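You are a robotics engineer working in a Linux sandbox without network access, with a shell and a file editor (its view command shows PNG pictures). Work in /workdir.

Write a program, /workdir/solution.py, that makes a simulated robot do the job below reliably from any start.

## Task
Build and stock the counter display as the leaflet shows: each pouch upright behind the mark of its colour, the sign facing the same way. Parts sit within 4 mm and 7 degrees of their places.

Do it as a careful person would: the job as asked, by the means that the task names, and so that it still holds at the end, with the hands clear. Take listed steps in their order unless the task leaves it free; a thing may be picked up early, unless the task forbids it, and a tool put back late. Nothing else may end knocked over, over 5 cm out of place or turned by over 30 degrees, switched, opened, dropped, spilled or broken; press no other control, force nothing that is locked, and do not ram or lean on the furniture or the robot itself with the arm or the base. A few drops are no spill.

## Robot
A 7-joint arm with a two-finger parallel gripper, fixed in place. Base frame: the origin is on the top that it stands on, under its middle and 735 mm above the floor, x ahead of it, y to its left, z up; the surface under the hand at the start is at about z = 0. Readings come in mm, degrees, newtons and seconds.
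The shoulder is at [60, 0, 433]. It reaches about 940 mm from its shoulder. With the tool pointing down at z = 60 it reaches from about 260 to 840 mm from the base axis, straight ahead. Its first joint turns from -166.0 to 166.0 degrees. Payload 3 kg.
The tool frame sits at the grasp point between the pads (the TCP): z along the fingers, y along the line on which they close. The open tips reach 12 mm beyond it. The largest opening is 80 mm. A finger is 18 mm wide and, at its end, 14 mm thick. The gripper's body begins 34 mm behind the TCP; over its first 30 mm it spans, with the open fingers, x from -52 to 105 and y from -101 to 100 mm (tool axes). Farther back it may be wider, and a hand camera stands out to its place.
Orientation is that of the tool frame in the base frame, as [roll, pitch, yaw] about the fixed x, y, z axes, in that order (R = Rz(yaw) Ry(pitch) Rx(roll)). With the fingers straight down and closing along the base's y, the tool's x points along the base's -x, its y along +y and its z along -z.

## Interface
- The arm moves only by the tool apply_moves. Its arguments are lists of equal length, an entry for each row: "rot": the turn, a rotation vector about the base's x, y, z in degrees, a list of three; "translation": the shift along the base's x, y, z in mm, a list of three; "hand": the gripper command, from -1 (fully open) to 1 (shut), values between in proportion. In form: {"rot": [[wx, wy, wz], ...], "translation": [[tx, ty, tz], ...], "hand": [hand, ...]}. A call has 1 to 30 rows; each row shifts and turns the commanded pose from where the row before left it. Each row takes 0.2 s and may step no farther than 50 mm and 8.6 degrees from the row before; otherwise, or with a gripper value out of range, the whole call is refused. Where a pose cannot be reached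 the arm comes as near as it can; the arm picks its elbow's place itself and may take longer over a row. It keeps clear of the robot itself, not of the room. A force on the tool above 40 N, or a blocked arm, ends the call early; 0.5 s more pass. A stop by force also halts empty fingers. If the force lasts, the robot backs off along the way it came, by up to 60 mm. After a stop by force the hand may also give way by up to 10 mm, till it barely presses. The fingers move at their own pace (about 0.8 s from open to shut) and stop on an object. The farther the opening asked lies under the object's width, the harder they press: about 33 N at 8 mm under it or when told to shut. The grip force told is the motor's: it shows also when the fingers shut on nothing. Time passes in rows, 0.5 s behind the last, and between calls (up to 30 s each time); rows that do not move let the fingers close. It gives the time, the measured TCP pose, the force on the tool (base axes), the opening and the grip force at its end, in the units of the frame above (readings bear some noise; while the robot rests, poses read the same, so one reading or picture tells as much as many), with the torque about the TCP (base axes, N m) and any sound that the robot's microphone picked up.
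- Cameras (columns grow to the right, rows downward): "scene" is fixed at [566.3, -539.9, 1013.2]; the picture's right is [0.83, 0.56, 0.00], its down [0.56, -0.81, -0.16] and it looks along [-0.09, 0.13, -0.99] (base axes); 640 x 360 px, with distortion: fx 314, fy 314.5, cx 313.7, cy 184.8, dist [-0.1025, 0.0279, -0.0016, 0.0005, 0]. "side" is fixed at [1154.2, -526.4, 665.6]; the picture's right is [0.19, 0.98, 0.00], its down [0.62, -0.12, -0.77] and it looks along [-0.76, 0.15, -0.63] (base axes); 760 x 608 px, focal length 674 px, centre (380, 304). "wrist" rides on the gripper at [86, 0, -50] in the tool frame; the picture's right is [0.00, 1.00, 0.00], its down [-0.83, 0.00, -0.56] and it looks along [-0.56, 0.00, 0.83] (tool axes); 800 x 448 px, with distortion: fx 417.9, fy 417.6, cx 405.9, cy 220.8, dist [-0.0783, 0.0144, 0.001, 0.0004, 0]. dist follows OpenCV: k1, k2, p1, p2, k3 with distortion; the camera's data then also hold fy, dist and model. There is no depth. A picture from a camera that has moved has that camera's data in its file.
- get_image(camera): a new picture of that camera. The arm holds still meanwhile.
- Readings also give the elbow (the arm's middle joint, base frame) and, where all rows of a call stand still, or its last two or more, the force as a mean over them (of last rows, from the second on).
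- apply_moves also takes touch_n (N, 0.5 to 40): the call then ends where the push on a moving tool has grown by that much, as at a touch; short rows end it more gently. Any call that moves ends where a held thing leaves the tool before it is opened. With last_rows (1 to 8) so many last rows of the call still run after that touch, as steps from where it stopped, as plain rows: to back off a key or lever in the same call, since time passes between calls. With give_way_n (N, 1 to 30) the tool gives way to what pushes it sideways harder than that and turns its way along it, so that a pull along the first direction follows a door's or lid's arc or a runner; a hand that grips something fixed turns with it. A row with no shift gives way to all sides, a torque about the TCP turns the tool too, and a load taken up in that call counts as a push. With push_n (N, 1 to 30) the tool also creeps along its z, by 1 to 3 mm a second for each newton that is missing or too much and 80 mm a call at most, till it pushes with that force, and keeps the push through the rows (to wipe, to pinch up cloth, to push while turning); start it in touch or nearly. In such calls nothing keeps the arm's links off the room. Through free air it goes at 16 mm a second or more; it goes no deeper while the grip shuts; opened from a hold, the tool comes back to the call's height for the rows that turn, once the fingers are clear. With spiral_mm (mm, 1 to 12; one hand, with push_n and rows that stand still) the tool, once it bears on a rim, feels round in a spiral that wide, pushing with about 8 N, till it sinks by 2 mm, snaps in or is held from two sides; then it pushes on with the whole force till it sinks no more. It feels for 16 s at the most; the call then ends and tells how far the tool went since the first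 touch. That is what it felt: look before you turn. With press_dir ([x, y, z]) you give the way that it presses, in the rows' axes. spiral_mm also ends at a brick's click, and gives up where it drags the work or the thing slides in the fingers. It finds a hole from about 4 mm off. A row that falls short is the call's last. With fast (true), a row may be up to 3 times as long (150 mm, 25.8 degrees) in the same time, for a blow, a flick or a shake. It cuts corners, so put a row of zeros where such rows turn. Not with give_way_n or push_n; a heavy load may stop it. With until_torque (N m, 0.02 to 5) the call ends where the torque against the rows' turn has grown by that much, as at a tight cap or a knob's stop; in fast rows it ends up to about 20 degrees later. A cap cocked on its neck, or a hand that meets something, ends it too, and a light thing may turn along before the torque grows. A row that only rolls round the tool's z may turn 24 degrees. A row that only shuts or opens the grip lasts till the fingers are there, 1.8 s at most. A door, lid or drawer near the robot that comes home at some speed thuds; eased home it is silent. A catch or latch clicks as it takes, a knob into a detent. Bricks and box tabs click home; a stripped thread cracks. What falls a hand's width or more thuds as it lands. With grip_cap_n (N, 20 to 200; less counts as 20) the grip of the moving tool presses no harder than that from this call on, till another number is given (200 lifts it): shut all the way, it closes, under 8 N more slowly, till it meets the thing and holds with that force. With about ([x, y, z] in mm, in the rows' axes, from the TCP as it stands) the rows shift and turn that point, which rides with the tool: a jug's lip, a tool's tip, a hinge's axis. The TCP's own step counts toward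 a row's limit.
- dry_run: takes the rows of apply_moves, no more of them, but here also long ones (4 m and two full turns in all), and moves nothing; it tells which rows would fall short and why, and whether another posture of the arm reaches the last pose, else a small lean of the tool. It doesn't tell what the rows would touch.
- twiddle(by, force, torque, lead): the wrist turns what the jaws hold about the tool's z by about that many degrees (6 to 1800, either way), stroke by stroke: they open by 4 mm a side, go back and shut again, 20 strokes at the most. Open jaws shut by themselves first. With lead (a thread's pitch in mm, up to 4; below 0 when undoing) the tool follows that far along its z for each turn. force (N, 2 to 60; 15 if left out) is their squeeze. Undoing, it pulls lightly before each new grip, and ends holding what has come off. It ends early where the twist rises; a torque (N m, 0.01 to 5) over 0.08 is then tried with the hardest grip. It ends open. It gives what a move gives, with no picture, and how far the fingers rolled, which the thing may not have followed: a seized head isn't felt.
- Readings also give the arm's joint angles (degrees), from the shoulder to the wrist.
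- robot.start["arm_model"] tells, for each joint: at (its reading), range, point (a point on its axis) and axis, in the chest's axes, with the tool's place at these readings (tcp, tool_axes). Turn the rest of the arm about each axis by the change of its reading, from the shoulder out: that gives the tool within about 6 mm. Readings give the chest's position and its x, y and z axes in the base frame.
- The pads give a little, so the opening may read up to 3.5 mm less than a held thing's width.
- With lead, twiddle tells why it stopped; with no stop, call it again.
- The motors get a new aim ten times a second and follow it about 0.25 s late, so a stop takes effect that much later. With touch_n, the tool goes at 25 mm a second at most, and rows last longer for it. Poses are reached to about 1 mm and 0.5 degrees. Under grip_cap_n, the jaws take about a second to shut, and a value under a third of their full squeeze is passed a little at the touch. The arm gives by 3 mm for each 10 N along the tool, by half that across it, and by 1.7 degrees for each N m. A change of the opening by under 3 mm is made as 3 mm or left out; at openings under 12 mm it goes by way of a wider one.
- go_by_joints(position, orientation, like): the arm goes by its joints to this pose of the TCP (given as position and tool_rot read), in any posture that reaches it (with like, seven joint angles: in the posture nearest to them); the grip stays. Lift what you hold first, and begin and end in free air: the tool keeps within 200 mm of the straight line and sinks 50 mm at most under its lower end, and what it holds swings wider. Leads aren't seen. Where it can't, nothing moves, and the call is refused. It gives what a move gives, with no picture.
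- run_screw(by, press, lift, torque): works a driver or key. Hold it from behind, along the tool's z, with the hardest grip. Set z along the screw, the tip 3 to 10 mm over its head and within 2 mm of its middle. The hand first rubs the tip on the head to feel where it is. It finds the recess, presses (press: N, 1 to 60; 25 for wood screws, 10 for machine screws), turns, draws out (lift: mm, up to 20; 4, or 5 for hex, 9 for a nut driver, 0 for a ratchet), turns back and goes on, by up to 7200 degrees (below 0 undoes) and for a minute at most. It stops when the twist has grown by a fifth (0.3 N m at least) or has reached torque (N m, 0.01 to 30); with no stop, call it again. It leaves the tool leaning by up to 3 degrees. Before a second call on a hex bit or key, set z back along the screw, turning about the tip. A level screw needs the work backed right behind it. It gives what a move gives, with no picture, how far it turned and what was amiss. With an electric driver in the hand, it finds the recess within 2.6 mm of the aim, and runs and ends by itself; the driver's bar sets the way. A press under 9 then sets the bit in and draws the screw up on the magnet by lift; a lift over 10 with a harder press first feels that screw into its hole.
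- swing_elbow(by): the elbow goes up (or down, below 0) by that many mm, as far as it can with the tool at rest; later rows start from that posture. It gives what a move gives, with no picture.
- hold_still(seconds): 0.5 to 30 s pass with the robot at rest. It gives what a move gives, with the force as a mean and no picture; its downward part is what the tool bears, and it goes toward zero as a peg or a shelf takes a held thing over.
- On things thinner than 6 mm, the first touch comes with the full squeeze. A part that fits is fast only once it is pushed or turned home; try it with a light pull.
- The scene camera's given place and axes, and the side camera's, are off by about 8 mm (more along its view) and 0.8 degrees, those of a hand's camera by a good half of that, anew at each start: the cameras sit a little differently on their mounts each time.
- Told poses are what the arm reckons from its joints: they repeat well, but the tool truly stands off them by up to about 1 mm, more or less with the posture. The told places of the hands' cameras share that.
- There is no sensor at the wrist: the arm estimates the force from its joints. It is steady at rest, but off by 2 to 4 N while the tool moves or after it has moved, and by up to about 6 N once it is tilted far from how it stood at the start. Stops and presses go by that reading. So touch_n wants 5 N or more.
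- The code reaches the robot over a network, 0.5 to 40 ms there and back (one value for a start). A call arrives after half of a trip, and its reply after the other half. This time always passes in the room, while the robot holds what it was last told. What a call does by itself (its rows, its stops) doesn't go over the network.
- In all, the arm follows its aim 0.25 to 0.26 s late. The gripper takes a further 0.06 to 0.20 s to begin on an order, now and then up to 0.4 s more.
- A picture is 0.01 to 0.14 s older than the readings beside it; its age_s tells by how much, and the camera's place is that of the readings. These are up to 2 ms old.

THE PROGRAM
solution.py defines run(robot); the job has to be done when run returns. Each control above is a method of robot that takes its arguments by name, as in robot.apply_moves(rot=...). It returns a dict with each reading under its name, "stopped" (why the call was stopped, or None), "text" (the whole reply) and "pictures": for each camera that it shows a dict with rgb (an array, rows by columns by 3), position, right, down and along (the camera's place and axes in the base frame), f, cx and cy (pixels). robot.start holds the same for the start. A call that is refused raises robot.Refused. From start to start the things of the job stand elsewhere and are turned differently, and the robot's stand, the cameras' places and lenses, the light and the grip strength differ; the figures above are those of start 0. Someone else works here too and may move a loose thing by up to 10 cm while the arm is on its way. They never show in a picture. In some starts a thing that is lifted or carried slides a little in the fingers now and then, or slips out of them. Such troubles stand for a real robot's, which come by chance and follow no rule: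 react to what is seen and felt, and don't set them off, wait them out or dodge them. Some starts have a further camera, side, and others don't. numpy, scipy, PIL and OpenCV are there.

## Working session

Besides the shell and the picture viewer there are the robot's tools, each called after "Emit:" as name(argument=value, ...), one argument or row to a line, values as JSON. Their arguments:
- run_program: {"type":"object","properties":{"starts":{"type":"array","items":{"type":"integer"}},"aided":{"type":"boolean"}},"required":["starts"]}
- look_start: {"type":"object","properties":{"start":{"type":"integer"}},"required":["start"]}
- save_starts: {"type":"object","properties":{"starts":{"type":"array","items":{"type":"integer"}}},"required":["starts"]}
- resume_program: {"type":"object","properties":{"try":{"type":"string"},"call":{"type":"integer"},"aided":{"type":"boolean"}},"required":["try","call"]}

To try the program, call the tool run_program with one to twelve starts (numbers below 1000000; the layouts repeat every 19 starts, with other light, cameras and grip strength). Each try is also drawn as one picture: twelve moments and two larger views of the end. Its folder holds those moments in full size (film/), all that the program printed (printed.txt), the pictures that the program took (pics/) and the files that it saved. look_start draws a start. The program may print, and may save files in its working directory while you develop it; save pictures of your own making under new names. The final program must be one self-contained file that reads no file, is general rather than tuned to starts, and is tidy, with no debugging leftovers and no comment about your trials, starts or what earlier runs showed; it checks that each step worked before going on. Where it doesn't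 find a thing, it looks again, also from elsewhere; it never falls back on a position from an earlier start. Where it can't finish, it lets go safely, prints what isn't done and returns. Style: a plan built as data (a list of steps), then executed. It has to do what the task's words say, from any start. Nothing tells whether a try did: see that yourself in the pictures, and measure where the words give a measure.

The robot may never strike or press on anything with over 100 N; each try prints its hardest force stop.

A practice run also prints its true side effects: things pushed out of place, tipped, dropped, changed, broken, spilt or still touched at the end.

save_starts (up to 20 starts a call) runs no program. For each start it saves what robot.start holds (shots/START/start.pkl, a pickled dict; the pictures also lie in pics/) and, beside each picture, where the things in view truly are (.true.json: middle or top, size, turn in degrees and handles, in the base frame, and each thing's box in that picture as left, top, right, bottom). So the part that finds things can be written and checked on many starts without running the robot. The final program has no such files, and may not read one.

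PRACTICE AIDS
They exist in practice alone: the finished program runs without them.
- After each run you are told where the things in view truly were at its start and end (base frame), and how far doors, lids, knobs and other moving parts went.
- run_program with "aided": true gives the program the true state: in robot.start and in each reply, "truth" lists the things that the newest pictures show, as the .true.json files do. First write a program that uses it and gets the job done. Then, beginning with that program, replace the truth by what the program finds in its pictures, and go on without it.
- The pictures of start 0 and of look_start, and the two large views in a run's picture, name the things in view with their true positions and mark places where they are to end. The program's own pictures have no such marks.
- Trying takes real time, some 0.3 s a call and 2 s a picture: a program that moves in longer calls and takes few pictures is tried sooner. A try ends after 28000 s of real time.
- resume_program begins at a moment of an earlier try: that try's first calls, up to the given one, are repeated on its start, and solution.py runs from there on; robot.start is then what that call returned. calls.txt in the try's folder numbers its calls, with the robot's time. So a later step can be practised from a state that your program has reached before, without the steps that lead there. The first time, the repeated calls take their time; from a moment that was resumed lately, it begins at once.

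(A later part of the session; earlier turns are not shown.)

```bash
cd /workdir; cat src/40_planner.py
```

```text
# ---------------------------------------------------------------- grasps and paths

PALM = palm_shape()
STAND = Shape([box((-235, 165), (-145, 235), (62, 112)), box((-80, 140), (-90, 90), (100, 520))], spacing=10)


def cloud_of(things):
    """Points all over the things and the robot's own stand."""
    return np.vstack([STAND.skin] + [apply(thing.pose, thing.shape.skin) for thing in things])


def clearance(shape, place, cloud, enough):
    """The least distance of a shape from the cloud and the counter, up to enough."""
    low, high = shape.corners.min(0) - enough, shape.corners.max(0) + enough
    corners = apply(place, box(*zip(low, high)))
    cloud = cloud[((cloud > corners.min(0)) & (cloud < corners.max(0))).all(1)]
    local = apply(inv(place), cloud)
    local = local[((local > low) & (local < high)).all(1)]
    return min(enough, apply(place, shape.corners)[:, 2].min(), shape.distance(local).min(initial=enough))


def cramp(room):
    """The cost of having little clearance."""
    return max(0, 4.5 - room) / 2 + 4 * max(0, 2 - room)


class Hand:
    """The room taken by the hand, with its fingers at some opening, and by the thing that it holds."""

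    def __init__(self, opening, load=None, grip=None):
        self.solids = [(PALM, np.eye(4)), (finger_shape(round(opening)), np.eye(4))]
        if load is not None:
            self.solids.append((load.shape, inv(grip)))

    def room(self, tool, cloud, enough=12.0):
        return min(clearance(shape, tool @ place, cloud, enough) for shape, place in self.solids)

    def corners(self, tool):
        return np.concatenate([apply(tool @ place, shape.corners) for shape, place in self.solids], -2)

    def lowest(self, tool):
        return self.corners(tool)[..., 2].min(-1)

    def keeps_to(self, tool, target):
        """Whether the hand stays over its work: low down only close to it."""
        corners = self.corners(tool)
        aside = np.linalg.norm(corners[:, :2] - target[:2], axis=1)
        return (aside < np.where(corners[:, 2] > CRUISE - 15, 330, 150 + 0.3 * corners[:, 2])).all()


@dataclass
class Grasp:
    grip: np.ndarray            # the tool in the part's frame, once it is held
    width: float                # the opening then
    ajar: float                 # the opening with which the fingers go round the part
    depth: float                # how far the fingertips go past it
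    way: np.ndarray             # the direction from which the hand comes, in the part's frame
    lean: float = 0.0           # how the pads lean against the part as they shut
    cost: float = 0.0
    spare: float = 0.0          # by how much the fingers may stop short
    seat: np.ndarray = None     # the part in the base's frame as it is let go; None if it is to be set down first

    def pick(self, place, back=0.0):
        return place @ shift(*back * self.way) @ self.grip @ spin(x=self.lean)


@lru_cache(maxsize=None)
def grasps_of(kind):
    """The ways to hold a part by its upper edge, with the pads well on it and the palm clear of it; the best first."""
    pad = np.array([(x, 0, z) for x in np.linspace(-8, 8, 5) for z in np.linspace(-7, 11.5, 12)])
    skin, grasps = kind.shape.skin, []
    for (rank, hold), flip, pitch in product(enumerate(kind.holds), (0, 180), PITCHES):
        column = apply(shift(*hold) @ spin(z=kind.heading), box((-5, 5), (0,), np.arange(30, 170, 0.5)))
        top = column[kind.shape.distance(column) < 0.01, 2].max()
        turn = hand_turn(kind.heading + flip, pitch)
        tip = apply(turn, box((-9, 9), (0,), (12,)))[:, 2].min()
        for lift in np.arange(0, kind.depth - 3.5, 3.5):
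            grip = shift(*hold, top - kind.depth + lift - tip) @ turn
            covered = (kind.shape.distance(apply(grip, pad)) < 0.01).mean()
            if covered > 0.2 and PALM.distance(apply(inv(grip), skin)).min() > 4:
                cost = (pitch / 17) ** 2 + 0.08 * rank + 4 * (1 - covered) + 0.06 * lift + 8 * (covered < 0.33)
                cost += 0.1 * abs(hold[0]) * (kind is POUCH)
                grasps += [Grasp(grip, kind.thickness, kind.ajar, kind.depth, np.array([0, 0, 1.0]), lean,
                                 cost + abs(lean) * (0.6 if kind is POUCH else 1.2)) for lean in LEANS]
    return sorted(grasps, key=lambda grasp: grasp.cost)


def laid(kind, place):
    """A part turned about its middle till its steepest axis is plumb."""
    axis = place[:3, np.abs(place[2, :3]).argmax()]
    turn = np.degrees(np.cross(axis, (0, 0, np.sign(axis[2]))))
    middle = shift(*apply(place, kind.shape.middle))
    return middle @ spin(*turn) @ inv(middle) @ place


def rests(kind, grips):
    """For each stance, the part's pose over the origin and, for each grip, the cost of setting it down so."""
    for cost, x, y in kind.stances:
        corners = apply(spin(x, y), kind.shape.hull)
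        rest = shift(*-apply(spin(x, y), kind.shape.middle)[:2], -corners[:, 2].min()) @ spin(x, y)
        rest = shift(z=12 * (cost == FLAT)) @ rest
        tools = rest @ grips
        pitch, low = 180 - tilt_of(tools), apply(tools, PALM.hull)[..., 2].min(1)
        yield rest, np.where((pitch < 95) & (low > 7) & (Hand(60).lowest(tools) > 4),
                             cost + (pitch / 55) ** 2 + np.maximum(0, 25 - low) / 8, np.inf)


def pinches_of(thing):
    """The ways to take a fallen part with the fingertips so that it can be set down better; the best first."""
    kind = thing.kind
    span, angle, flip, lean, aside, deep = box(range(len(kind.spans)), range(0, 360, 8), (0, 180), (0, 10, -10, 20, -20),
                                               (0, 5, -5), (0.5, 1.5, 3, 5, 8, 12)).T
    *centre, axis, width = np.array(kind.spans)[span.astype(int)].T
    frames = nudge(np.c_[np.transpose(centre), np.array([(0, 0, 90), (0, 0, 0), (90, 0, 0)])[axis.astype(int)]])
    skew = width * np.abs(np.sin(np.radians(lean)))
    grips = frames @ nudges(4, angle) @ nudges(5, flip) @ nudges(3, lean) @ nudges(0, aside) @ nudges(2, deep + skew / 2 - 12)
    pitch = 180 - tilt_of(thing.pose @ grips)
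    chosen = np.flatnonzero((pitch < 50) & (deep + skew < 20) & ((width > 10) | (deep > 7) & (lean == 0)))
    chosen = chosen[Hand(0).lowest(thing.pose @ grips[chosen]) > 0.7]
    costs = (pitch / 28) ** 2 + (lean / 9) ** 2 + 0.08 * np.abs(aside) + 3 / (0.5 + deep)
    costs += (np.linalg.norm(np.transpose(centre) - kind.shape.middle, axis=1) / 90) ** 2
    costs = costs[chosen] + np.min([cost for _, cost in rests(kind, grips[chosen])], 0)
    for cost, i in sorted(zip(costs, chosen)):
        ajar, near = min(80, width[i] + 16), apply(inv(grips[i]), kind.shape.skin)
        if np.isfinite(cost) and PALM.distance(near).min() > 4 and finger_shape(round(width[i] + 7)).distance(near).min() > 0:
            yield Grasp(grips[i], width[i], ajar, 16 + deep[i], -grips[i][:3, 2], cost=cost, spare=deep[i] + 1)


class Planner:
    def __init__(self, kinematics):
        self.kinematics = kinematics

    def strains(self, tools, withdrawn, cloud):
        """The arm's strain in going to and fro between poses; inf where the wrist comes too close to something."""
        joints, strain = self.kinematics.solve(tools)
        fit = np.flatnonzero(np.isfinite(strain))
        if len(fit):
            wrists = self.kinematics.forward(joints[fit])[1][:, 5]
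            room = np.minimum(cKDTree(cloud).query(wrists)[0], wrists[:, 2])
            farther = self.kinematics.solve(np.asarray(withdrawn)[fit], joints[fit])[1]
            strain[fit] = np.where(room > 90, np.maximum(strain[fit], farther), np.inf)
        return strain

    @staticmethod
    def seatings(grasp, step, base, cloud, least):
        """The ways to set a part that is held so into its seat with the hand clear of the display."""
        hand = Hand(step.kind.ajar - 3.5)
        for turn in (0, 180) if step.kind.reversible else (0,):
            seat = shift(*step.seat) @ spin(z=turn)
            room = hand.room(base @ shift(z=step.drops[-1]) @ seat @ grasp.grip, cloud)
            if room > least:
                drop = next(drop for drop in step.drops if drop == step.drops[-1]
                            or hand.room(base @ shift(z=drop) @ seat @ grasp.grip, cloud) > 1.5)
                yield replace(grasp, seat=shift(z=drop) @ seat, cost=grasp.cost + 0.1 * drop + cramp(room))

    def seatable(self, grasps, step, base, cloud, least=1.5):
        """Those of the grasps with which the arm can seat the part, with that in their costs."""
        grasps = [seating for grasp in grasps for seating in self.seatings(grasp, step, base, cloud, least)]
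        seated = np.array([base @ grasp.seat @ grasp.grip for grasp in grasps])
        strains = self.strains(seated, shift(z=step.entry + 25) @ seated, cloud) if grasps else ()
        return [replace(grasp, cost=grasp.cost + strain) for grasp, strain in zip(grasps, strains) if np.isfinite(strain)]

    def cheapest(self, grasps, place, cloud, failed, finish=list):
        """The best grasp that the arm reaches with the hand clear, unlike those that failed, or None."""
        grasps, best = iter(grasps), None
        for _ in range(40):
            batch = list(islice(grasps, 150))
            if not batch or best and batch[0].cost > best.cost - 1:
                break
            picks = [grasp.pick(place) for grasp in batch]
            costs = self.strains(picks, [grasp.pick(place, grasp.depth + 18) for grasp in batch], cloud)
            costs += [grasp.cost + sum(6 * (np.linalg.norm(gap(grip, grasp.grip)) < 16) for grip in failed) for grasp in batch]
            for i in np.argsort(costs):
                if costs[i] >= (best.cost - 0.5 if best else np.inf):
                    break
                grasp, hand = batch[i], Hand(batch[i].ajar)
                room = min(hand.room(picks[i], cloud), hand.room(grasp.pick(place, grasp.depth + 18), cloud))
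                options = finish([replace(grasp, cost=costs[i] + cramp(room + 3 * (grasp.spare > 0)))]) if room > 0.5 else []
                best = min(options + [best] * bool(best), key=lambda option: option.cost, default=None)
        return best

    def choose(self, thing, step, base, others, failed=()):
        """The best grasp that serves to take a part and to seat it or, failing that, to stand it up; or None."""
        cloud, grasps = cloud_of(others), grasps_of(thing.kind)
        if thing.astray:
            grasps = (replace(grasp, ajar=grasp.ajar + 7) for grasp in grasps
                      if tilt_of(grasp.pick(thing.pose)) > 85 and Hand(20).lowest(grasp.pick(thing.pose)) > 1)
        best = self.cheapest(grasps, thing.pose, cloud, failed, lambda batch: self.seatable(batch, step, base, cloud))
        return best or self.cheapest(pinches_of(thing), thing.pose, cloud, failed) if thing.astray else best

    def parkings(self, part, grip, opening, ground, cloud):
        """Poses on bare counter where the held part can be let go, with their costs, the cheapest first.

        There should be room for it to topple, too.  ground holds points on the counter and how far each is from
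        anything but bare counter.
        """
        points, free = ground
        cloud = np.vstack([cloud] + [points[free == 0] + (0, 0, z) for z in (6, 26)])
        spots = np.flatnonzero((free > 35) & ((points - points[0] + 1) % 30 < 2).all(1))
        crowding = np.maximum(0, 150 - cKDTree(cloud[cloud[:, 2] > 30]).query(points[spots] + (0, 0, 40))[0]) / 40
        crowding += np.maximum(0, 90 - free[spots]) / 20 + np.maximum(0, np.linalg.norm(points[spots], axis=1) - 640) / 40
        spots, crowding = spots[np.argsort(crowding)[:150]], np.sort(crowding)[:150]
        stances = [(rest, cost[0]) for rest, cost in rests(part.kind, grip[None]) if np.isfinite(cost[0])]
        options = [(shift(*points[spot]) @ spin(z=yaw) @ rest, cost + extra) for rest, cost in stances
                   for spot, extra in zip(spots, crowding) for yaw in range(0, 360, 30)]
        if not options:
            return
        places, costs = map(np.array, zip(*options))
        costs += self.strains(places @ grip, places @ grip @ shift(z=-50), cloud)
        hand, cells = Hand(opening), cKDTree(points)
        fall = places[:, :3, part.shape.half.argmin()] * apply(places, part.shape.hull)[..., 2].max(1, keepdims=True)
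        for share in (-0.9, -0.6, -0.3, 0.3, 0.6, 0.9):
            costs += free[cells.query((places[:, :3, 3] + share * fall) * (1, 1, 0))[1]] == 0
        for cost, i in sorted(zip(costs, range(len(costs)))):
            foot = apply(places[i], part.shape.skin) * (1, 1, 0)
            if np.isfinite(cost) and free[cells.query(foot)[1]].min() > 20 and all(
                    hand.room(places[i] @ grip @ shift(z=-back), cloud) > 6 for back in (0, 50)):
                yield places[i], cost

    def park(self, part, grip, opening, step, base, others, ground):
        """The pose in which to set the held part down so that it is easily taken anew, or None."""
        tried, best = [], (np.inf, None)
        for place, cost in self.parkings(part, grip, opening, ground, cloud_of(others)):
            if len(tried) > (7 if best[1] is not None else 24) or cost > best[0] - 3:
                break
            if all(np.linalg.norm(np.multiply(gap(place, other), (1, 3))) > 120 for other in tried):
                tried.append(place)
                sequel = self.choose(replace(part, pose=place, astray=True), step, base, others)
                cost += 100 if sequel is None else sequel.cost + FLAT * (sequel.seat is None)
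                best = min(best, (cost, place), key=lambda option: option[0])
        return best[1]

    def strokes(self, thing, way, cloud):
        """Two tool poses between which the shut fingers can press on a part and move it some way, or None."""
        skin, hand, options = apply(thing.pose, thing.shape.skin), Hand(0), []
        for share in (0.3, 0, 0.6):
            spot = thing.middle + share * unit(way) * ((skin - thing.middle) @ unit(way)).max()
            under = skin[np.linalg.norm((skin - spot)[:, :2], axis=1) < 9]
            options += [(abs(pitch) / 15 + 2 * abs(share - 0.3), shift(*spot[:2], under[:, 2].max()) @ hand_turn(heading, pitch) @ shift(z=-12))
                        for heading in range(0, 360, 20) for pitch in (0, 15, -15, 30, -30) if len(under) > 6]
        starts = np.array([start for _, start in options])
        costs = self.strains(starts, shift(*way) @ starts, cloud) + [cost for cost, _ in options]
        for i in np.argsort(costs)[:np.isfinite(costs).sum()]:
            path = [shift(*share * way) @ starts[i] for share in (0, 0.33, 0.67, 1)] + [shift(z=40) @ starts[i]]
            if all(hand.room(tool, cloud) > 2 for tool in path):
                return starts[i], shift(*way) @ starts[i]
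        return None

    def drag(self, thing, step, base, others, ground):
        """How to draw a part that can't be taken over the counter to where it can, or None."""
        (points, free), cloud, tries = ground, cloud_of(others), 0

        def wedged(way):
            return max(replace(thing, pose=shift(*way) @ thing.pose).depths_in(other).max() for other in others)

        flat = laid(thing.kind, thing.pose)
        flat = shift(z=-apply(flat, thing.shape.hull)[:, 2].min()) @ flat
        ways = np.array([apply(spin(z=angle), (length, 0, 0)) for length in (35, 60, 90, 125) for angle in range(0, 360, 20)])
        margins = free[cKDTree(points).query(thing.middle * (1, 1, 0) + ways)[1]]
        limit = max(-2, wedged((0, 0, 0)) + 1.5)
        for way, margin in sorted(zip(ways, margins), key=lambda option: np.linalg.norm(option[0]) - min(option[1], 70)):
            if margin > 15 and tries < 14 and all(wedged(share * way) < limit for share in (0.15, 0.4, 0.7, 1)):
                tries += 1
                stroke = self.strokes(thing, way, cloud)
                if stroke and self.choose(replace(thing, pose=shift(*way) @ flat), step, base, others):
                    return stroke
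        return None

    def climb(self, tool, joints, hand, cloud, height):
        """Poses and postures from a pose upward till all that the hand bears is over a height."""
        path = [(tool, joints)]
        changes = list(product((0, 25, -25), (0, 7, -7)))
        while hand.lowest(tool) < height - 1 and len(path) < 14:
            rise = min(45, height - hand.lowest(tool) + 3)
            outward = spin(z=self.kinematics.bearing(tool[:3, 3]))
            options = [shift(*tool[:3, 3]) @ outward @ shift(x=out, z=rise) @ spin(y=lean) @ outward.T
                       @ pose(tool[:3, :3], 0) for out, lean in changes]
            postures, strain = self.kinematics.solve(options, [joints] * len(options))
            costs = np.minimum(strain, 1e3) + [abs(out) / 40 + abs(lean) / 9 for out, lean in changes]
            best = next(i for i in np.argsort(costs)
                        if i == 0 or min(hand.room(between(tool, options[i], share), cloud) for share in (0.5, 1)) > 8)
            tool, joints = options[best], postures[best]
            path.append((tool, joints))
        return path

    def arch(self, start, goal, hand, cloud, least):
        """The way up from one pose and posture and down to another, so high that a swing between them is clear."""
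        for height in np.arange(least, CRUISE + 100, 32):
            up, down = (self.climb(*end, hand, cloud, height) for end in (start, goal))
            tools = self.kinematics.forward(np.linspace(up[-1][1], down[-1][1], 16))[0]
            if all(hand.room(tool, cloud, 25) >= 25 for tool in tools):
                break
        return up, down[::-1]

    def straight(self, start, goal, joints, hand, cloud):
        """Whether a short straight move keeps the arm at ease and the hand clear."""
        length, angle = gap(start, goal)
        if length > 260 or angle > 50:
            return False
        path = [between(start, goal, share) for share in np.linspace(0, 1, 3 + int(length / 20 + angle / 8))]
        strain = self.kinematics.solve(path, [joints] * len(path))[1]
        rooms = [hand.room(tool, cloud, 20) for tool in path]
        return np.isfinite(strain[1:]).all() and min(rooms) > min(rooms[0], rooms[-1]) - 1

    def vantages(self, target, distance, headings, camera, hand, cloud, count, over):
        """Tool poses over a height that show a point from far apart; the first headings are preferred.

        camera is the pose, in the tool's frame, whose z runs through where the point is to be in the picture.
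        """
        tools, costs = [], []
        for (rank, heading), pitch, stretch in product(enumerate(headings), (-8, -20, 4, 16, -32, 28), (1, 1.2, 1.45)):
            turn = hand_turn(heading, pitch)
            tools.append(shift(*target - apply(turn @ camera, (0, 0, distance * stretch))) @ turn)
            costs.append(0.1 * rank + ((pitch + 8) / 20) ** 2 + 6 * (stretch - 1))
        tools = np.array(tools)
        costs = costs + self.kinematics.solve(tools)[1]
        sights = (tools @ camera)[:, :3, 2]
        chosen = []
        while len(chosen) < count and np.isfinite(costs.min()):
            best = costs.argmin()
            costs[best] = np.inf
            tool = tools[best]
            if hand.lowest(tool) > over and hand.keeps_to(tool, target) and hand.room(tool, cloud, 30) >= 30:
                chosen.append(tool)
                costs += 6 * np.exp(-(np.linalg.norm(sights - sights[best], axis=1) / 0.45) ** 2)
        return chosen
```

```bash
cd /workdir; cat src/50_finding.py src/55_astray.py
```

```text
# ---------------------------------------------------------------- finding things by their colours

@lru_cache(maxsize=None)
def stencils(patch, cell):
    """For each turn, weights on the grid that add up a patch and take away a ring round it."""
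    x, y, length, width, _ = patch
    reach = cell * math.ceil((math.hypot(abs(x) + length, abs(y) + width) + 16) / cell)
    cells = np.arange(-reach, reach + 1, cell)
    grid = np.stack(np.meshgrid(cells, cells, [0.0]), -1)[:, :, 0]
    result = []
    for yaw in range(0, 360, cell):
        local = apply(spin(z=-yaw), grid)
        outside = np.maximum(np.abs(local[..., 0] - x) - length, np.abs(local[..., 1] - y) - width)
        core, ring = np.clip(0.5 - outside / cell, 0, 1), np.clip(2 - np.abs(outside - 10) / cell, 0, 1)
        result.append((core / core.sum() - ring / ring.sum()).astype(np.float32))
    return result


def plane_grid(centre, radius, cell, height=0.0):
    cells = np.arange(-radius, radius + 1, cell)
    return np.stack(np.meshgrid(cells + centre[0], cells + centre[1], [height]), -1)[:, :, 0]


def coloured(views, colour, grid, others=()):
    """For each view, how well each point of a grid shows a colour (0 if it is hidden), and whether it is in sight."""
    seen = np.array([view.open_to(grid.reshape(-1, 3), None, others).reshape(grid.shape[:2]) for view in views])
    return np.array([sample(view.likeness(colour), view.project(grid)).clip(0) for view in views]) * seen, seen


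def guesses(views, kind, centre, radius, cell, others=()):
    """Upright things whose coloured patches show at the same place in all the views: (score, thing), best first."""
    grid = plane_grid(centre, radius, cell, kind.floor)

    @lru_cache(maxsize=None)
    def response(patch, colour):
        values, seen = coloured(views, colour, grid + (0, 0, patch[4]), others)
        plane = np.exp((np.log(values + 0.08) * seen).sum(0) / seen.sum(0).clip(1)) * (seen.sum(0) >= min(2, len(views)))
        return np.array([cv2.filter2D(plane.astype(np.float32), -1, stencil) for stencil in stencils(patch, cell)])

    found = []
    for colours in kind.colourings:
        scores = np.mean([response(patch, colour) for patch, colour in zip(kind.patches, colours)], 0)
        scores = scores[:180 // cell] if kind.reversible else scores
        for _ in range(10):
            turn, row, column = np.unravel_index(scores.argmax(), scores.shape)
            if scores[turn, row, column] < 0.15:
                break
            found.append((scores[turn, row, column], Thing(kind, shift(*grid[row, column]) @ spin(z=cell * turn), colours)))
            near = (turn + np.arange(-60 // cell, 60 // cell + 1)) % len(scores)
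            spot = np.abs(apply(inv(found[-1][1].pose), grid)[..., :2] - kind.shape.middle[:2]) < kind.shape.half[:2] + 12
            scores[(near[:, None], *np.nonzero(spot.all(2)))] = 0
    return sorted(found, key=lambda guess: -guess[0])


def facing(views, sign, others):
    """The sign's pose with its print on its front, or None if neither face shows enough."""
    votes = []
    for view in views:
        slant = unit(view.eye[:3, 3] - sign.middle) @ sign.pose[:3, 1]
        points = apply(sign.pose, box(np.arange(-90, 90, 1.5), (math.copysign(3, slant),), np.arange(38, 60, 1.5)))
        points = points[view.open_to(points, None, others)]
        if abs(slant) > 0.18 and len(points) > 1000:
            red, green, _ = sample(view.smooth, view.project(points)[None])[0].clip(0).T + 8
            printed = np.ptp(np.percentile(np.log(green / red), (10, 90))) > 0.12
            votes.append(-slant if printed else slant)
    return sign.pose @ spin(z=0 if sum(votes) > 0 else 180) if votes else None


def identify(views, kind, centre, known, wanted):
    """The standing parts of a kind, other than the known ones, whose colours and edges the views show."""
    fits = []
    inside = [guess for guess in guesses(views, kind, centre, 300, 3, known) if math.dist(guess[1].middle, centre) < 250]
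    for score, guess in inside[:wanted + 12]:
        if not any(guess.overlaps(other) for other in known):
            fit = fit_edges(views, kind.shape, guess.pose, (4, 4, 0.6, 0.3, 0.3, 3), known, kind.axes)
            if fit.good(kind.sure - 0.1):
                fits.append((fit.support + fit.ends + score, replace(guess, pose=fit.pose)))
    found = []
    for _, thing in sorted(fits, key=lambda fit: -fit[0]):
        if len(found) < wanted and not any(thing.overlaps(other) for other in known + found):
            found.append(thing)
    return found


def leaflet_in(views, centre, known):
    """The leaflet faces the work: printed paper in nearly all views, with the counter showing round its foot."""
    @lru_cache(maxsize=None)
    def shown(colour, height, quantile):
        values, seen = coloured(views, colour, plane_grid(centre, 700, 10, height))
        rank = np.rint((seen.sum(0) - 1).clip(0) * quantile).astype(int)
        return np.where(seen.any(0), np.take_along_axis(np.sort(values + 2 * ~seen, 0), rank[None], 0)[0], 0.1)

    across = np.linspace(-200, 200, 21)
    tests = [('counter', 0, 0.85, box(across, (-14,), (0,)))]
    tests += [('counter', 0, 0.85, box((x, 1.08 * x), (-5, 10, 25), (0,))) for x in (-222, 222)]
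    tests += [('paper', z, 0.3, box(across, (0.7 * z,), (0,))) for z in (6, 45, 90)]
    tests += [('pink', z, 0.6, box(across, (0.7 * z,), (0,))) for z in (45, 125)]
    bearings, distances, turns = box(np.arange(0, 360, 2.5), range(130, 400, 10), range(-39, 40, 3)).T
    poses = shift(*centre[:2]) @ nudges(5, bearings) @ nudges(1, distances) @ nudges(5, turns)
    scores = 0
    for *test, points in tests:
        columns, rows = np.rint((apply(poses, points) - centre)[..., :2] / 10 + 70).astype(int).T
        scores = scores + np.log(0.03 + shown(*test)[rows, columns].mean(0))
    fit = fit_edges(views, leaflet_shape(0), poses[scores.argmax()], (20, 7, 0.5, 0.5, 0.5, 3), known, np.eye(4))
    return Thing(LEAFLET, fit.pose) if scores.max() > -7.5 and fit.good(0.45) else None


def next_lead(hints, visited):
    """The place most worth a look, from hints (worth, place) and the places looked at already."""
    worth, places = (np.array(column, float) for column in zip(*hints))
    for place in visited:
        worth *= 1 - 0.8 * np.exp(-(np.linalg.norm((places - place)[:, :2], axis=1) / 150) ** 2)
    near = np.linalg.norm(places - places[worth.argmax()], axis=1) < 200
    return np.average(places[near], axis=0, weights=worth[near] ** 3)


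def ring(centre, radius):
    return [centre + apply(spin(z=angle), (radius, 0, 0)) for angle in range(0, 360, 60)]


def counter_tint(views, base):
    """The colour of the counter's top, from just round the base."""
    points = apply(base.pose, np.vstack([np.linspace(*side, 25) for side in outline(box((-130, 130), (-80, 80), (0,))[[0, 1, 3, 2]])]))
    tints = [sample(view.tint, view.project(points)[None])[0, view.open_to(points, None, [base])] for view in views]
    return np.median(np.vstack(tints), axis=0)


# ---------------------------------------------------------------- finding parts that have fallen


@lru_cache(maxsize=None)
def facets(kind):
    """Points spread evenly over what is coloured of a part, and the normals there.  A label counts most."""
    corners = np.vstack([kind.shape.points, box((-20, 20), (-5, 5), (7,))]) if kind is POUCH else kind.shape.hull
    hull = ConvexHull(corners)
    triangles = corners[hull.simplices]
    areas = np.linalg.norm(np.cross(triangles[:, 1] - triangles[:, 0], triangles[:, 2] - triangles[:, 0]), axis=1)
    chosen = np.searchsorted(np.cumsum(areas) / areas.sum(), (np.arange(160) + 0.5) / 160)
    points = (np.random.default_rng(0).dirichlet(np.ones(3), len(chosen))[:, :, None] * triangles[chosen]).sum(1)
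    weights = np.where(points[:, 2] > 61, 2.5, 0.7) if kind is POUCH else np.ones(len(points))
    return points, hull.equations[chosen, :3] * weights[:, None]


def distinct(kind, poses, count):
    """The first poses that put a part elsewhere than those before them."""
    marks = apply(poses, kind.shape.middle + box(*zip(-kind.shape.half, kind.shape.half)))
    chosen, left = [], np.ones(len(poses), bool)
    while left.any() and len(chosen) < count:
        chosen.append(left.argmax())
        left &= np.linalg.norm(marks[:, :, None] - marks[chosen[-1]], axis=3).min(2).mean(1) > 9
    return poses[chosen]


class Evidence:
    """Where the views show a part's colour that no known thing accounts for."""

    def __init__(self, views, kind, colour, known):
        self.kind, self.random, self.layers = kind, np.random.default_rng(0), []
        for view in views:
            alike = np.isfinite(view.depths([part for thing in known for part in thing.showing(colour)]))
            gains = np.interp(cv2.GaussianBlur(view.likeness(colour), (0, 0), 1.5), (0, 0.3, 0.9), (-1, 0, 1))
            explained = cv2.dilate(alike.astype(np.uint8), np.ones((7, 7))) > 0
            self.layers.append((view, np.where(explained, np.minimum(gains, 0.2), gains), view.depths(known)))

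    def at(self, points):
        """For each view, from 1 where a point has that colour to -1 where it has not."""
        for view, gains, depths in self.layers:
            pixels = view.project(points)
            columns, rows = np.moveaxis(np.clip(np.rint(pixels), 0, view.size - 1).astype(int), -1, 0)
            shown = view.contains(pixels) & ((points - view.eye[:3, 3]) @ view.eye[:3, 2] < depths[rows, columns] + 5)
            yield view, np.where(shown, gains[rows, columns], -0.1)

    def sunk(self, poses):
        return -apply(poses, self.kind.shape.hull)[..., 2].min(1).clip(max=0)

    def score(self, poses):
        """How much of that colour the part covers in each pose, less what else it covers."""
        points, normals = facets(self.kind)
        points, total = apply(poses, points), 0
        for view, gains in self.at(points):
            sights = view.eye[:3, 3] - points.mean(1)
            sights = np.einsum('nij,ni->nj', poses[:, :3, :3], sights / np.linalg.norm(sights, axis=1, keepdims=True))
            total = total + (gains * (sights @ normals.T).clip(0)).mean(1)
        return 4 * total / len(self.layers) - 0.03 * self.sunk(poses)

    def scatter(self, seeds, count=9000):
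        """Poses near those in which a part may rest, each with some point of it on a seed; the best first."""
        random = self.random
        poses = nudge(random.normal(size=(count, 6)) * (0, 0, 0, 15, 15, 0)) @ nudges(5, random.uniform(0, 360, count))
        poses = poses @ random.choice(STANCES, count)
        anchors = np.einsum('nij,nj->ni', poses[:, :3, :3], random.choice(facets(self.kind)[0], count))
        poses[:, :3, 3] = random.choice(seeds, count) - anchors
        poses[:, 2, 3] += self.sunk(poses)
        return poses[np.argsort(-self.score(poses))]

    def improve(self, poses, sizes):
        """Lets each pose climb by random steps of these sizes; the best first."""
        middle, rows = shift(*self.kind.shape.middle), np.arange(len(poses))
        for size in sizes:
            shape = (len(poses), 1500 // len(poses), 6)
            steps = size * self.random.normal(size=shape) * self.random.uniform(0, 1.2, shape)
            steps[:, 0] = 0
            trials = poses[:, None] @ middle @ nudge(steps.reshape(-1, 6)).reshape(*shape[:2], 4, 4) @ inv(middle)
            poses = trials[rows, self.score(trials.reshape(-1, 4, 4)).reshape(shape[:2]).argmax(1)]
        return poses[np.argsort(-self.score(poses))]


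def find_astray(views, kind, colour, centre, known):
    """The fit of a part at any height and tilt, from its colour and its edges, or None."""
    evidence = Evidence(views, kind, colour, known)
    grid = box(*[np.arange(middle - 280, middle + 281, 8) for middle in centre[:2]], np.arange(4, 200, 8))
    seeds = grid[np.mean([gains for _, gains in evidence.at(grid)], 0) > 0.25]
    if len(seeds) < 5:
        return None
    poses = evidence.improve(distinct(kind, evidence.scatter(seeds), 50), (10, 8, 6))
    poses = evidence.improve(distinct(kind, poses, 14), (5, 4, 3))
    lengthwise = shift(*kind.shape.middle) @ spin(y=90 * (kind.shape.half.argmax() == 2))
    rolls = [lengthwise @ spin(z=end) @ spin(x=roll) @ inv(lengthwise) for end in (0, 180) for roll in range(0, 360, 90)]
    poses = evidence.improve(np.array([place @ roll for place in distinct(kind, poses, 3) for roll in rolls]), (7, 5, 4, 3, 2, 1.5))
    scores, fits = evidence.score(poses), []
    if scores[0] < 0.12:
        return None
    starts = poses[scores > 0.6 * scores[0]][:10]
    for doubt in (4, 8, 12, 6):
        for place in starts:
            fit = fit_edges(views, kind.shape, place, (doubt,) * 3 + (2 + doubt / 2,) * 3, known)
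            fit = fit_edges(views, kind.shape, fit.pose, ADRIFT, known)
            if fit.count < 40 or any(Thing(kind, fit.pose).pierces(other) for other in known):
                fit.support = 0.0
            fits.append((fit.support + 0.2 * evidence.score(fit.pose[None])[0] / scores[0], fit))
        leaders = [fit for _, fit in sorted(fits, key=lambda fit: -fit[0])[:3]]
        if leaders[0].support > 0.8:
            break
        starts = [*poses[:3], *[fit.pose for fit in leaders], *[laid(kind, fit.pose) for fit in leaders]]
    return leaders[0] if leaders[0].support > kind.sure + 0.04 else None
```

```bash
cd /workdir; cat src/20_vision.py
```

```text
# ---------------------------------------------------------------- pictures and edge fitting

# Doubts for edge fits: shifts along and turns about the x, y and z of a part or, for a held one, of the tool.
STILL = (1.5, 1.5, 0.6, 0.3, 0.3, 0.7)
ACROSS = (0.3, 1.2, 0.4, 0.3, 0.3, 0.7)
SEATED = (1.5, 1.5, 1.5, 1.5, 1, 1)
ADRIFT = (1.5, 1.5, 1.5, 2, 2, 2)
ROUGH = (7, 7, 10, 1.2, 1.2, 3)
FIRM = (0.8, 1.2, 0.6, 0.4, 0.4, 0.4)
SLID = (3, 1.2, 6, 0.6, 4, 0.5)
SWUNG = (3, 1.2, 6, 0.6, 14, 0.5)
TWISTED = (3, 3, 3, 6, 5, 4)


def sample(image, pixels):
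    return cv2.remap(image, pixels.astype(np.float32), None, cv2.INTER_CUBIC, borderMode=cv2.BORDER_REPLICATE)


class View:
    """One picture with its camera.  eye is the camera's pose: x right, y down, z along the view."""

    def __init__(self, picture):
        self.rgb = np.asarray(picture['rgb'])
        self.smooth = cv2.GaussianBlur(self.rgb.astype(np.float32), (0, 0), 0.6)
        axes = Rotation.from_matrix(np.array([picture[key] for key in ('right', 'down', 'along')]).T).as_matrix()
        self.told = pose(axes, picture['position'])
        self.eye = self.told
        self.focal = np.array([picture['f'], picture.get('fy', picture['f'])])
        self.centre = np.array([picture['cx'], picture['cy']])
        self.lens = picture.get('dist', [0] * 5)
        self.size = np.array(self.rgb.shape[1::-1])
        self.tool = None
        self.opening = None
        self.carried = []
        self.counter_tint = None
        self.likenesses = {}

    @cached_property
    def vividness(self):
        """How pure the colour is, with thin lettering filled in."""
        purity = 1 - (self.smooth.min(2) + 8) / (self.smooth.max(2) + 8)
        return cv2.morphologyEx(purity, cv2.MORPH_CLOSE, cv2.getStructuringElement(cv2.MORPH_ELLIPSE, (7, 7)))

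    @cached_property
    def tint(self):
        return -np.diff(np.log(cv2.GaussianBlur(self.smooth, (0, 0), 1).clip(0) + 8))

    def likeness(self, colour):
        """How well each pixel shows a colour, from 0 to 1."""
        if colour in self.likenesses:
            return self.likenesses[colour]
        if colour in TINTS:
            off = (self.tint - self.counter_tint - TINTS[colour][:2]) / TINTS[colour][2:]
            likeness = np.exp(-0.7 * (off ** 4).sum(2))
        else:
            hue, width, purity = COLOURS[colour]
            hues = cv2.cvtColor(self.smooth, cv2.COLOR_RGB2HSV)[..., 0]
            likeness = np.exp(-(wrap(hues - hue) / width) ** 4) * np.clip(0.5 + (self.vividness - purity) / 0.16, 0, 1)
        return self.likenesses.setdefault(colour, likeness.astype(np.float32))

    def project(self, points, eye=None):
        """Pixels of the points; those behind or far beside the camera land outside the picture."""
        local = apply(inv(self.eye if eye is None else eye), points)
        depth = np.maximum(local[..., 2], 1e-3)
        x, y = np.clip(local[..., 0] / depth, -1.6, 1.6), np.clip(local[..., 1] / depth, -1.6, 1.6)
        k1, k2, p1, p2, k3 = self.lens
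        r2 = x * x + y * y
        gain = 1 + r2 * (k1 + r2 * (k2 + r2 * k3))
        bent = np.stack([x * gain + 2 * p1 * x * y + p2 * (r2 + 2 * x * x),
                         y * gain + 2 * p2 * x * y + p1 * (r2 + 2 * y * y)], -1)
        return bent * self.focal + self.centre

    def contains(self, pixels, margin=5):
        return ((pixels > margin) & (pixels < self.size - 1 - margin)).all(-1)

    def blocked(self, points, others, shape=None):
        """At what share of its length each line of sight meets the hand, its load or another thing; inf if not."""
        blockers = [(other.shape, other.pose, 0.8) for other in (*others, *self.carried)]
        if shape is not None:
            blockers.append((*shape, -0.1))
        if self.tool is not None:
            blockers.append((finger_shape(round(self.opening)), self.tool, 2.0))
        shares = np.full(len(points), np.inf)
        for blocker, place, grown in blockers:
            back = inv(place)
            local, eye = apply(back, points), apply(back, self.eye[:3, 3])
            ray = local - eye
            share = np.clip(ray @ (blocker.middle - eye) / (ray * ray).sum(1), 0, 1)
            close = np.linalg.norm(eye + share[:, None] * ray - blocker.middle, axis=1) < blocker.radius + 3
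            if close.any():
                shares[close] = np.minimum(shares[close], blocker.entry(eye, local[close], grown))
        return shares

    def open_to(self, points, shape=None, others=()):
        """Which points are in the picture and not hidden."""
        seen = self.contains(self.project(points))
        seen[seen] = np.isinf(self.blocked(points[seen], others, shape))
        return seen

    def depths(self, things):
        """How far along the view the things are at each pixel; inf where there is none."""
        grid = np.stack(np.meshgrid(*[np.arange(1.5, size, 4) for size in self.size]), -1)
        flat = cv2.undistortPoints(((grid - self.centre) / self.focal).reshape(-1, 1, 2), np.eye(3), np.array(self.lens, float))
        shares = self.blocked(apply(self.eye, 2000 * np.c_[flat[:, 0], np.ones(len(flat))]), things)
        return 2000 * shares.reshape(grid.shape[:2]).repeat(4, 0).repeat(4, 1)[:self.size[1], :self.size[0]]


class Probes:
    """Short scans across the edges that a thing should show in a view."""

    def __init__(self, view, shape, place, chosen, reach):
        self.view, self.reach = view, reach
        self.local = shape.points[chosen]
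        points = apply(place, self.local)
        self.pixels = view.project(points)
        along = view.project(points + shape.tangents[chosen] @ place[:3, :3].T) - self.pixels
        along /= np.linalg.norm(along, axis=1, keepdims=True) + 1e-9
        self.normals = along[:, ::-1] * (-1, 1)
        self.weights = self.uncrowded(shape.edge_numbers[chosen])
        steps = np.arange(-reach - 1, reach + 1.1, 0.5)
        line = self.pixels[:, None] + steps[:, None] * self.normals[:, None]
        image = view.vividness if shape.labelled else view.smooth
        scan = sum(sample(image, line + k * along[:, None]) for k in (-1.5, 0, 1.5)) / 3
        if shape.labelled:
            slope = 6 * (scan[:, :-2] - scan[:, 2:]).clip(0)
        else:
            scan /= 2 * np.sqrt(scan.mean((1, 2), keepdims=True).clip(0) + 20)
            slope = np.linalg.norm(scan[:, 2:] - scan[:, :-2], axis=2)
        before, self.slope, after = slope[:, :-2], slope[:, 1:-1], slope[:, 2:]
        floor = max(0.1, 2.2 * np.percentile(slope, 30))
        self.peaks = (self.slope > before) & (self.slope >= after) & (self.slope > floor)
        self.strength = np.where(self.peaks, self.slope / (self.slope + 3 * floor), 0)
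        self.offsets = steps[2:-2] + 0.25 * (before - after) / np.minimum(before - 2 * self.slope + after, -1e-6)

    def uncrowded(self, edge_numbers):
        """Less weight where a parallel edge lies so close that the two blur into one."""
        weights = np.ones(len(self.pixels))
        a, b = cKDTree(self.pixels).query_pairs(9, output_type='ndarray').T
        across = np.abs(((self.pixels[a] - self.pixels[b]) * self.normals[a]).sum(1))
        parallel = np.abs((self.normals[a] * self.normals[b]).sum(1)) > 0.95
        crowded = (edge_numbers[a] != edge_numbers[b]) & parallel & (across < 3.2)
        weights[a[crowded]] = weights[b[crowded]] = 0.15
        return weights

    def slopes(self, transforms):
        """How far each edge moves across itself under each of these changed poses (thing, eye)."""
        moved = [self.view.project(apply(place, self.local), eye) for place, eye in transforms]
        return ((np.array(moved) - self.pixels) * self.normals).sum(2).T

    def votes(self, offsets, blur):
        """The support for each column of trial offsets."""
        width = np.arange(-int(4 * blur) - 1, int(4 * blur) + 2)
        table = np.zeros_like(self.strength)
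        padded = np.pad(self.strength, ((0, 0), (len(width) // 2,) * 2))
        for start, k in enumerate(width):
            np.maximum(table, padded[:, start:start + table.shape[1]] * np.exp(-(k / 2 / blur) ** 2 / 2), out=table)
        table[:, [0, -1]] = 0
        index = np.clip(np.rint(2 * (offsets + self.reach)), 0, table.shape[1] - 1).astype(int)
        return self.weights @ np.take_along_axis(table, index, 1)

    def nearest(self, blur):
        """The offset of the likeliest edge in each scan, and its weight (0 where there is none)."""
        score = np.where(self.peaks, np.sqrt(self.slope) * np.exp(-(self.offsets / blur) ** 2 / 2), 0)
        rows, best = np.arange(len(score)), score.argmax(1)
        return self.offsets[rows, best], self.strength[rows, best] * self.weights

    def found(self):
        return (self.peaks & (np.abs(self.offsets) < 0.9)).any(1)


@dataclass
class Fit:
    pose: np.ndarray
    support: float = 0.0    # the share of the expected edges that are there
    count: float = 0.0      # how many edge points were expected
    ends: float = 0.0       # the same share for the edges that fix the place along the pivot's x

    def good(self, support=0.6, count=25):
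        return self.support >= support and self.count >= count


def probe(views, shape, place, others, reach, shown=None):
    """Probes for each view, and which edge points they stand for."""
    if shown is None:
        shown = [view.open_to(apply(place, shape.points), (shape, place), others) for view in views]
    return [Probes(view, shape, place, chosen, reach) for view, chosen in zip(views, shown) if chosen.sum() > 3], shown


def fit_edges(views, shape, place, doubt, others=(), pivot=None):
    """Moves a shape from a guessed pose till its edges lie on those in the views.

    doubt holds the guess's standard deviations: shifts along and turns about the axes of pivot,
    a pose in the shape's frame.
    """
    doubt = np.maximum(np.array(doubt, float), 1e-4)
    pivot = shift(*shape.middle) if pivot is None else pivot
    change, width = np.zeros(6), 1.0
    random = np.random.default_rng(0)

    def placed(step):
        return place @ pivot @ nudge(step) @ inv(pivot)

    def linear(probes):
        return probes.slopes([(placed(change + 0.01 * axis), None) for axis in np.eye(6)]) / 0.01

    for _ in range(4):
        scans, _ = probe(views, shape, placed(change), others, 1)
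        if not scans:
            return Fit(place)
        slopes = [linear(scan) for scan in scans]
        sway = np.percentile(np.linalg.norm(np.vstack(slopes) * doubt * width, axis=1), 70)
        if sway < 1:
            break
        scans, _ = probe(views, shape, placed(change), others, int(min(3 * sway + 3, 70)))
        trials, scale = random.normal(size=(1500, 6)) * doubt * width, width
        for _ in range(3):
            trials[0] = 0 if scale == width else trials[0]
            score = sum(scan.votes(slope @ trials.T, max(0.7, sway * scale / width / 5))
                        for scan, slope in zip(scans, slopes))
            score = score / (score.max() + 1e-9) - 0.004 * (((change + trials) / doubt) ** 2).sum(1)
            leaders = trials[np.argsort(-score)[:20]]
            scale *= 0.4
            trials = np.vstack([leaders, np.repeat(leaders, 30, 0) + random.normal(size=(600, 6)) * doubt * scale])
        change, width = change + leaders[0], width * 0.3
    shown = None
    for blur in (2.5, 2.0, 1.5, 1.2, 1.0, 1.0):
        scans, shown = probe(views, shape, placed(change), others, 5, shown)
        if not scans:
            return Fit(place)
        slopes = np.vstack([linear(scan) for scan in scans])
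        offsets, weights = np.hstack([scan.nearest(blur) for scan in scans])
        step = np.zeros(6)
        for _ in range(4):
            trust = weights / (1 + ((offsets - slopes @ step) / (0.4 * blur)) ** 2) ** 2 / EDGE_NOISE ** 2
            normal = slopes.T * trust @ slopes + np.diag(doubt ** -2)
            step = np.linalg.solve(normal, slopes.T @ (trust * offsets) - change / doubt ** 2)
        change += step
    weights, found = np.hstack([(scan.weights, scan.found()) for scan in scans])
    across = weights * (np.abs(slopes[:, 0]) > 0.3 * np.linalg.norm(slopes[:, :3], axis=1))
    return Fit(placed(change), weights @ found / weights.sum(), weights.sum(), across @ found / (across.sum() + 1))


def calibrate(views, shape, place, mount):
    """Fits the hand camera's offset on its mount and a level shape's pose to views from all round.

    Returns the offset, the pose, and the worst view's share of edges that are where they should be.
    """
    doubt = np.r_[6, 6, 12, 1, 1, 1, 20, 20, 0.7, 0.1, 0.1, 5, np.tile([0.3, 0.3, 0.3, 0.03, 0.03, 0.03], len(views))]
    sightings = []
    for view in views:
        view.eye = view.told @ mount
        own = fit_edges([view], shape, place, (6, 6, 6, 0.8, 0.8, 1.5))
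        own = fit_edges([view], shape, own.pose, (1, 1, 2, 0.5, 0.5, 0.3))
        scans, _ = probe([view], shape, own.pose, (), 5)
        if not scans or not own.good():
            return mount, place, 0.0
        offsets, weights = scans[0].nearest(1.0)
        sightings.append((scans[0], offsets, weights / (1 + (offsets / 0.4) ** 2) ** 2))
    level = shift(*place[:2, 3]) @ spin(z=yaw_of(place))

    def misfits(values):
        return [scan.slopes([(level @ nudge(values[6:12]), scan.view.told @ nudge(values[:6]) @ nudge(wobble))])[:, 0]
                - offsets for (scan, offsets, _), wobble in zip(sightings, values[12:].reshape(-1, 6))]

    def cost(values):
        edges = [misfit * np.sqrt(weights) / EDGE_NOISE for misfit, (_, _, weights) in zip(misfits(values), sightings)]
        return np.hstack(edges + [values / doubt])

    values = least_squares(cost, np.zeros(len(doubt)), x_scale=doubt, max_nfev=12).x
    wobble = np.abs(values[12:] / doubt[12:]).max()
    shares = [np.average(np.abs(misfit) < 1, weights=weights) for misfit, (_, _, weights) in zip(misfits(values), sightings)]
    return nudge(values[:6]), level @ nudge(values[6:12]), min(shares) if wobble < 6 else 0.0
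```

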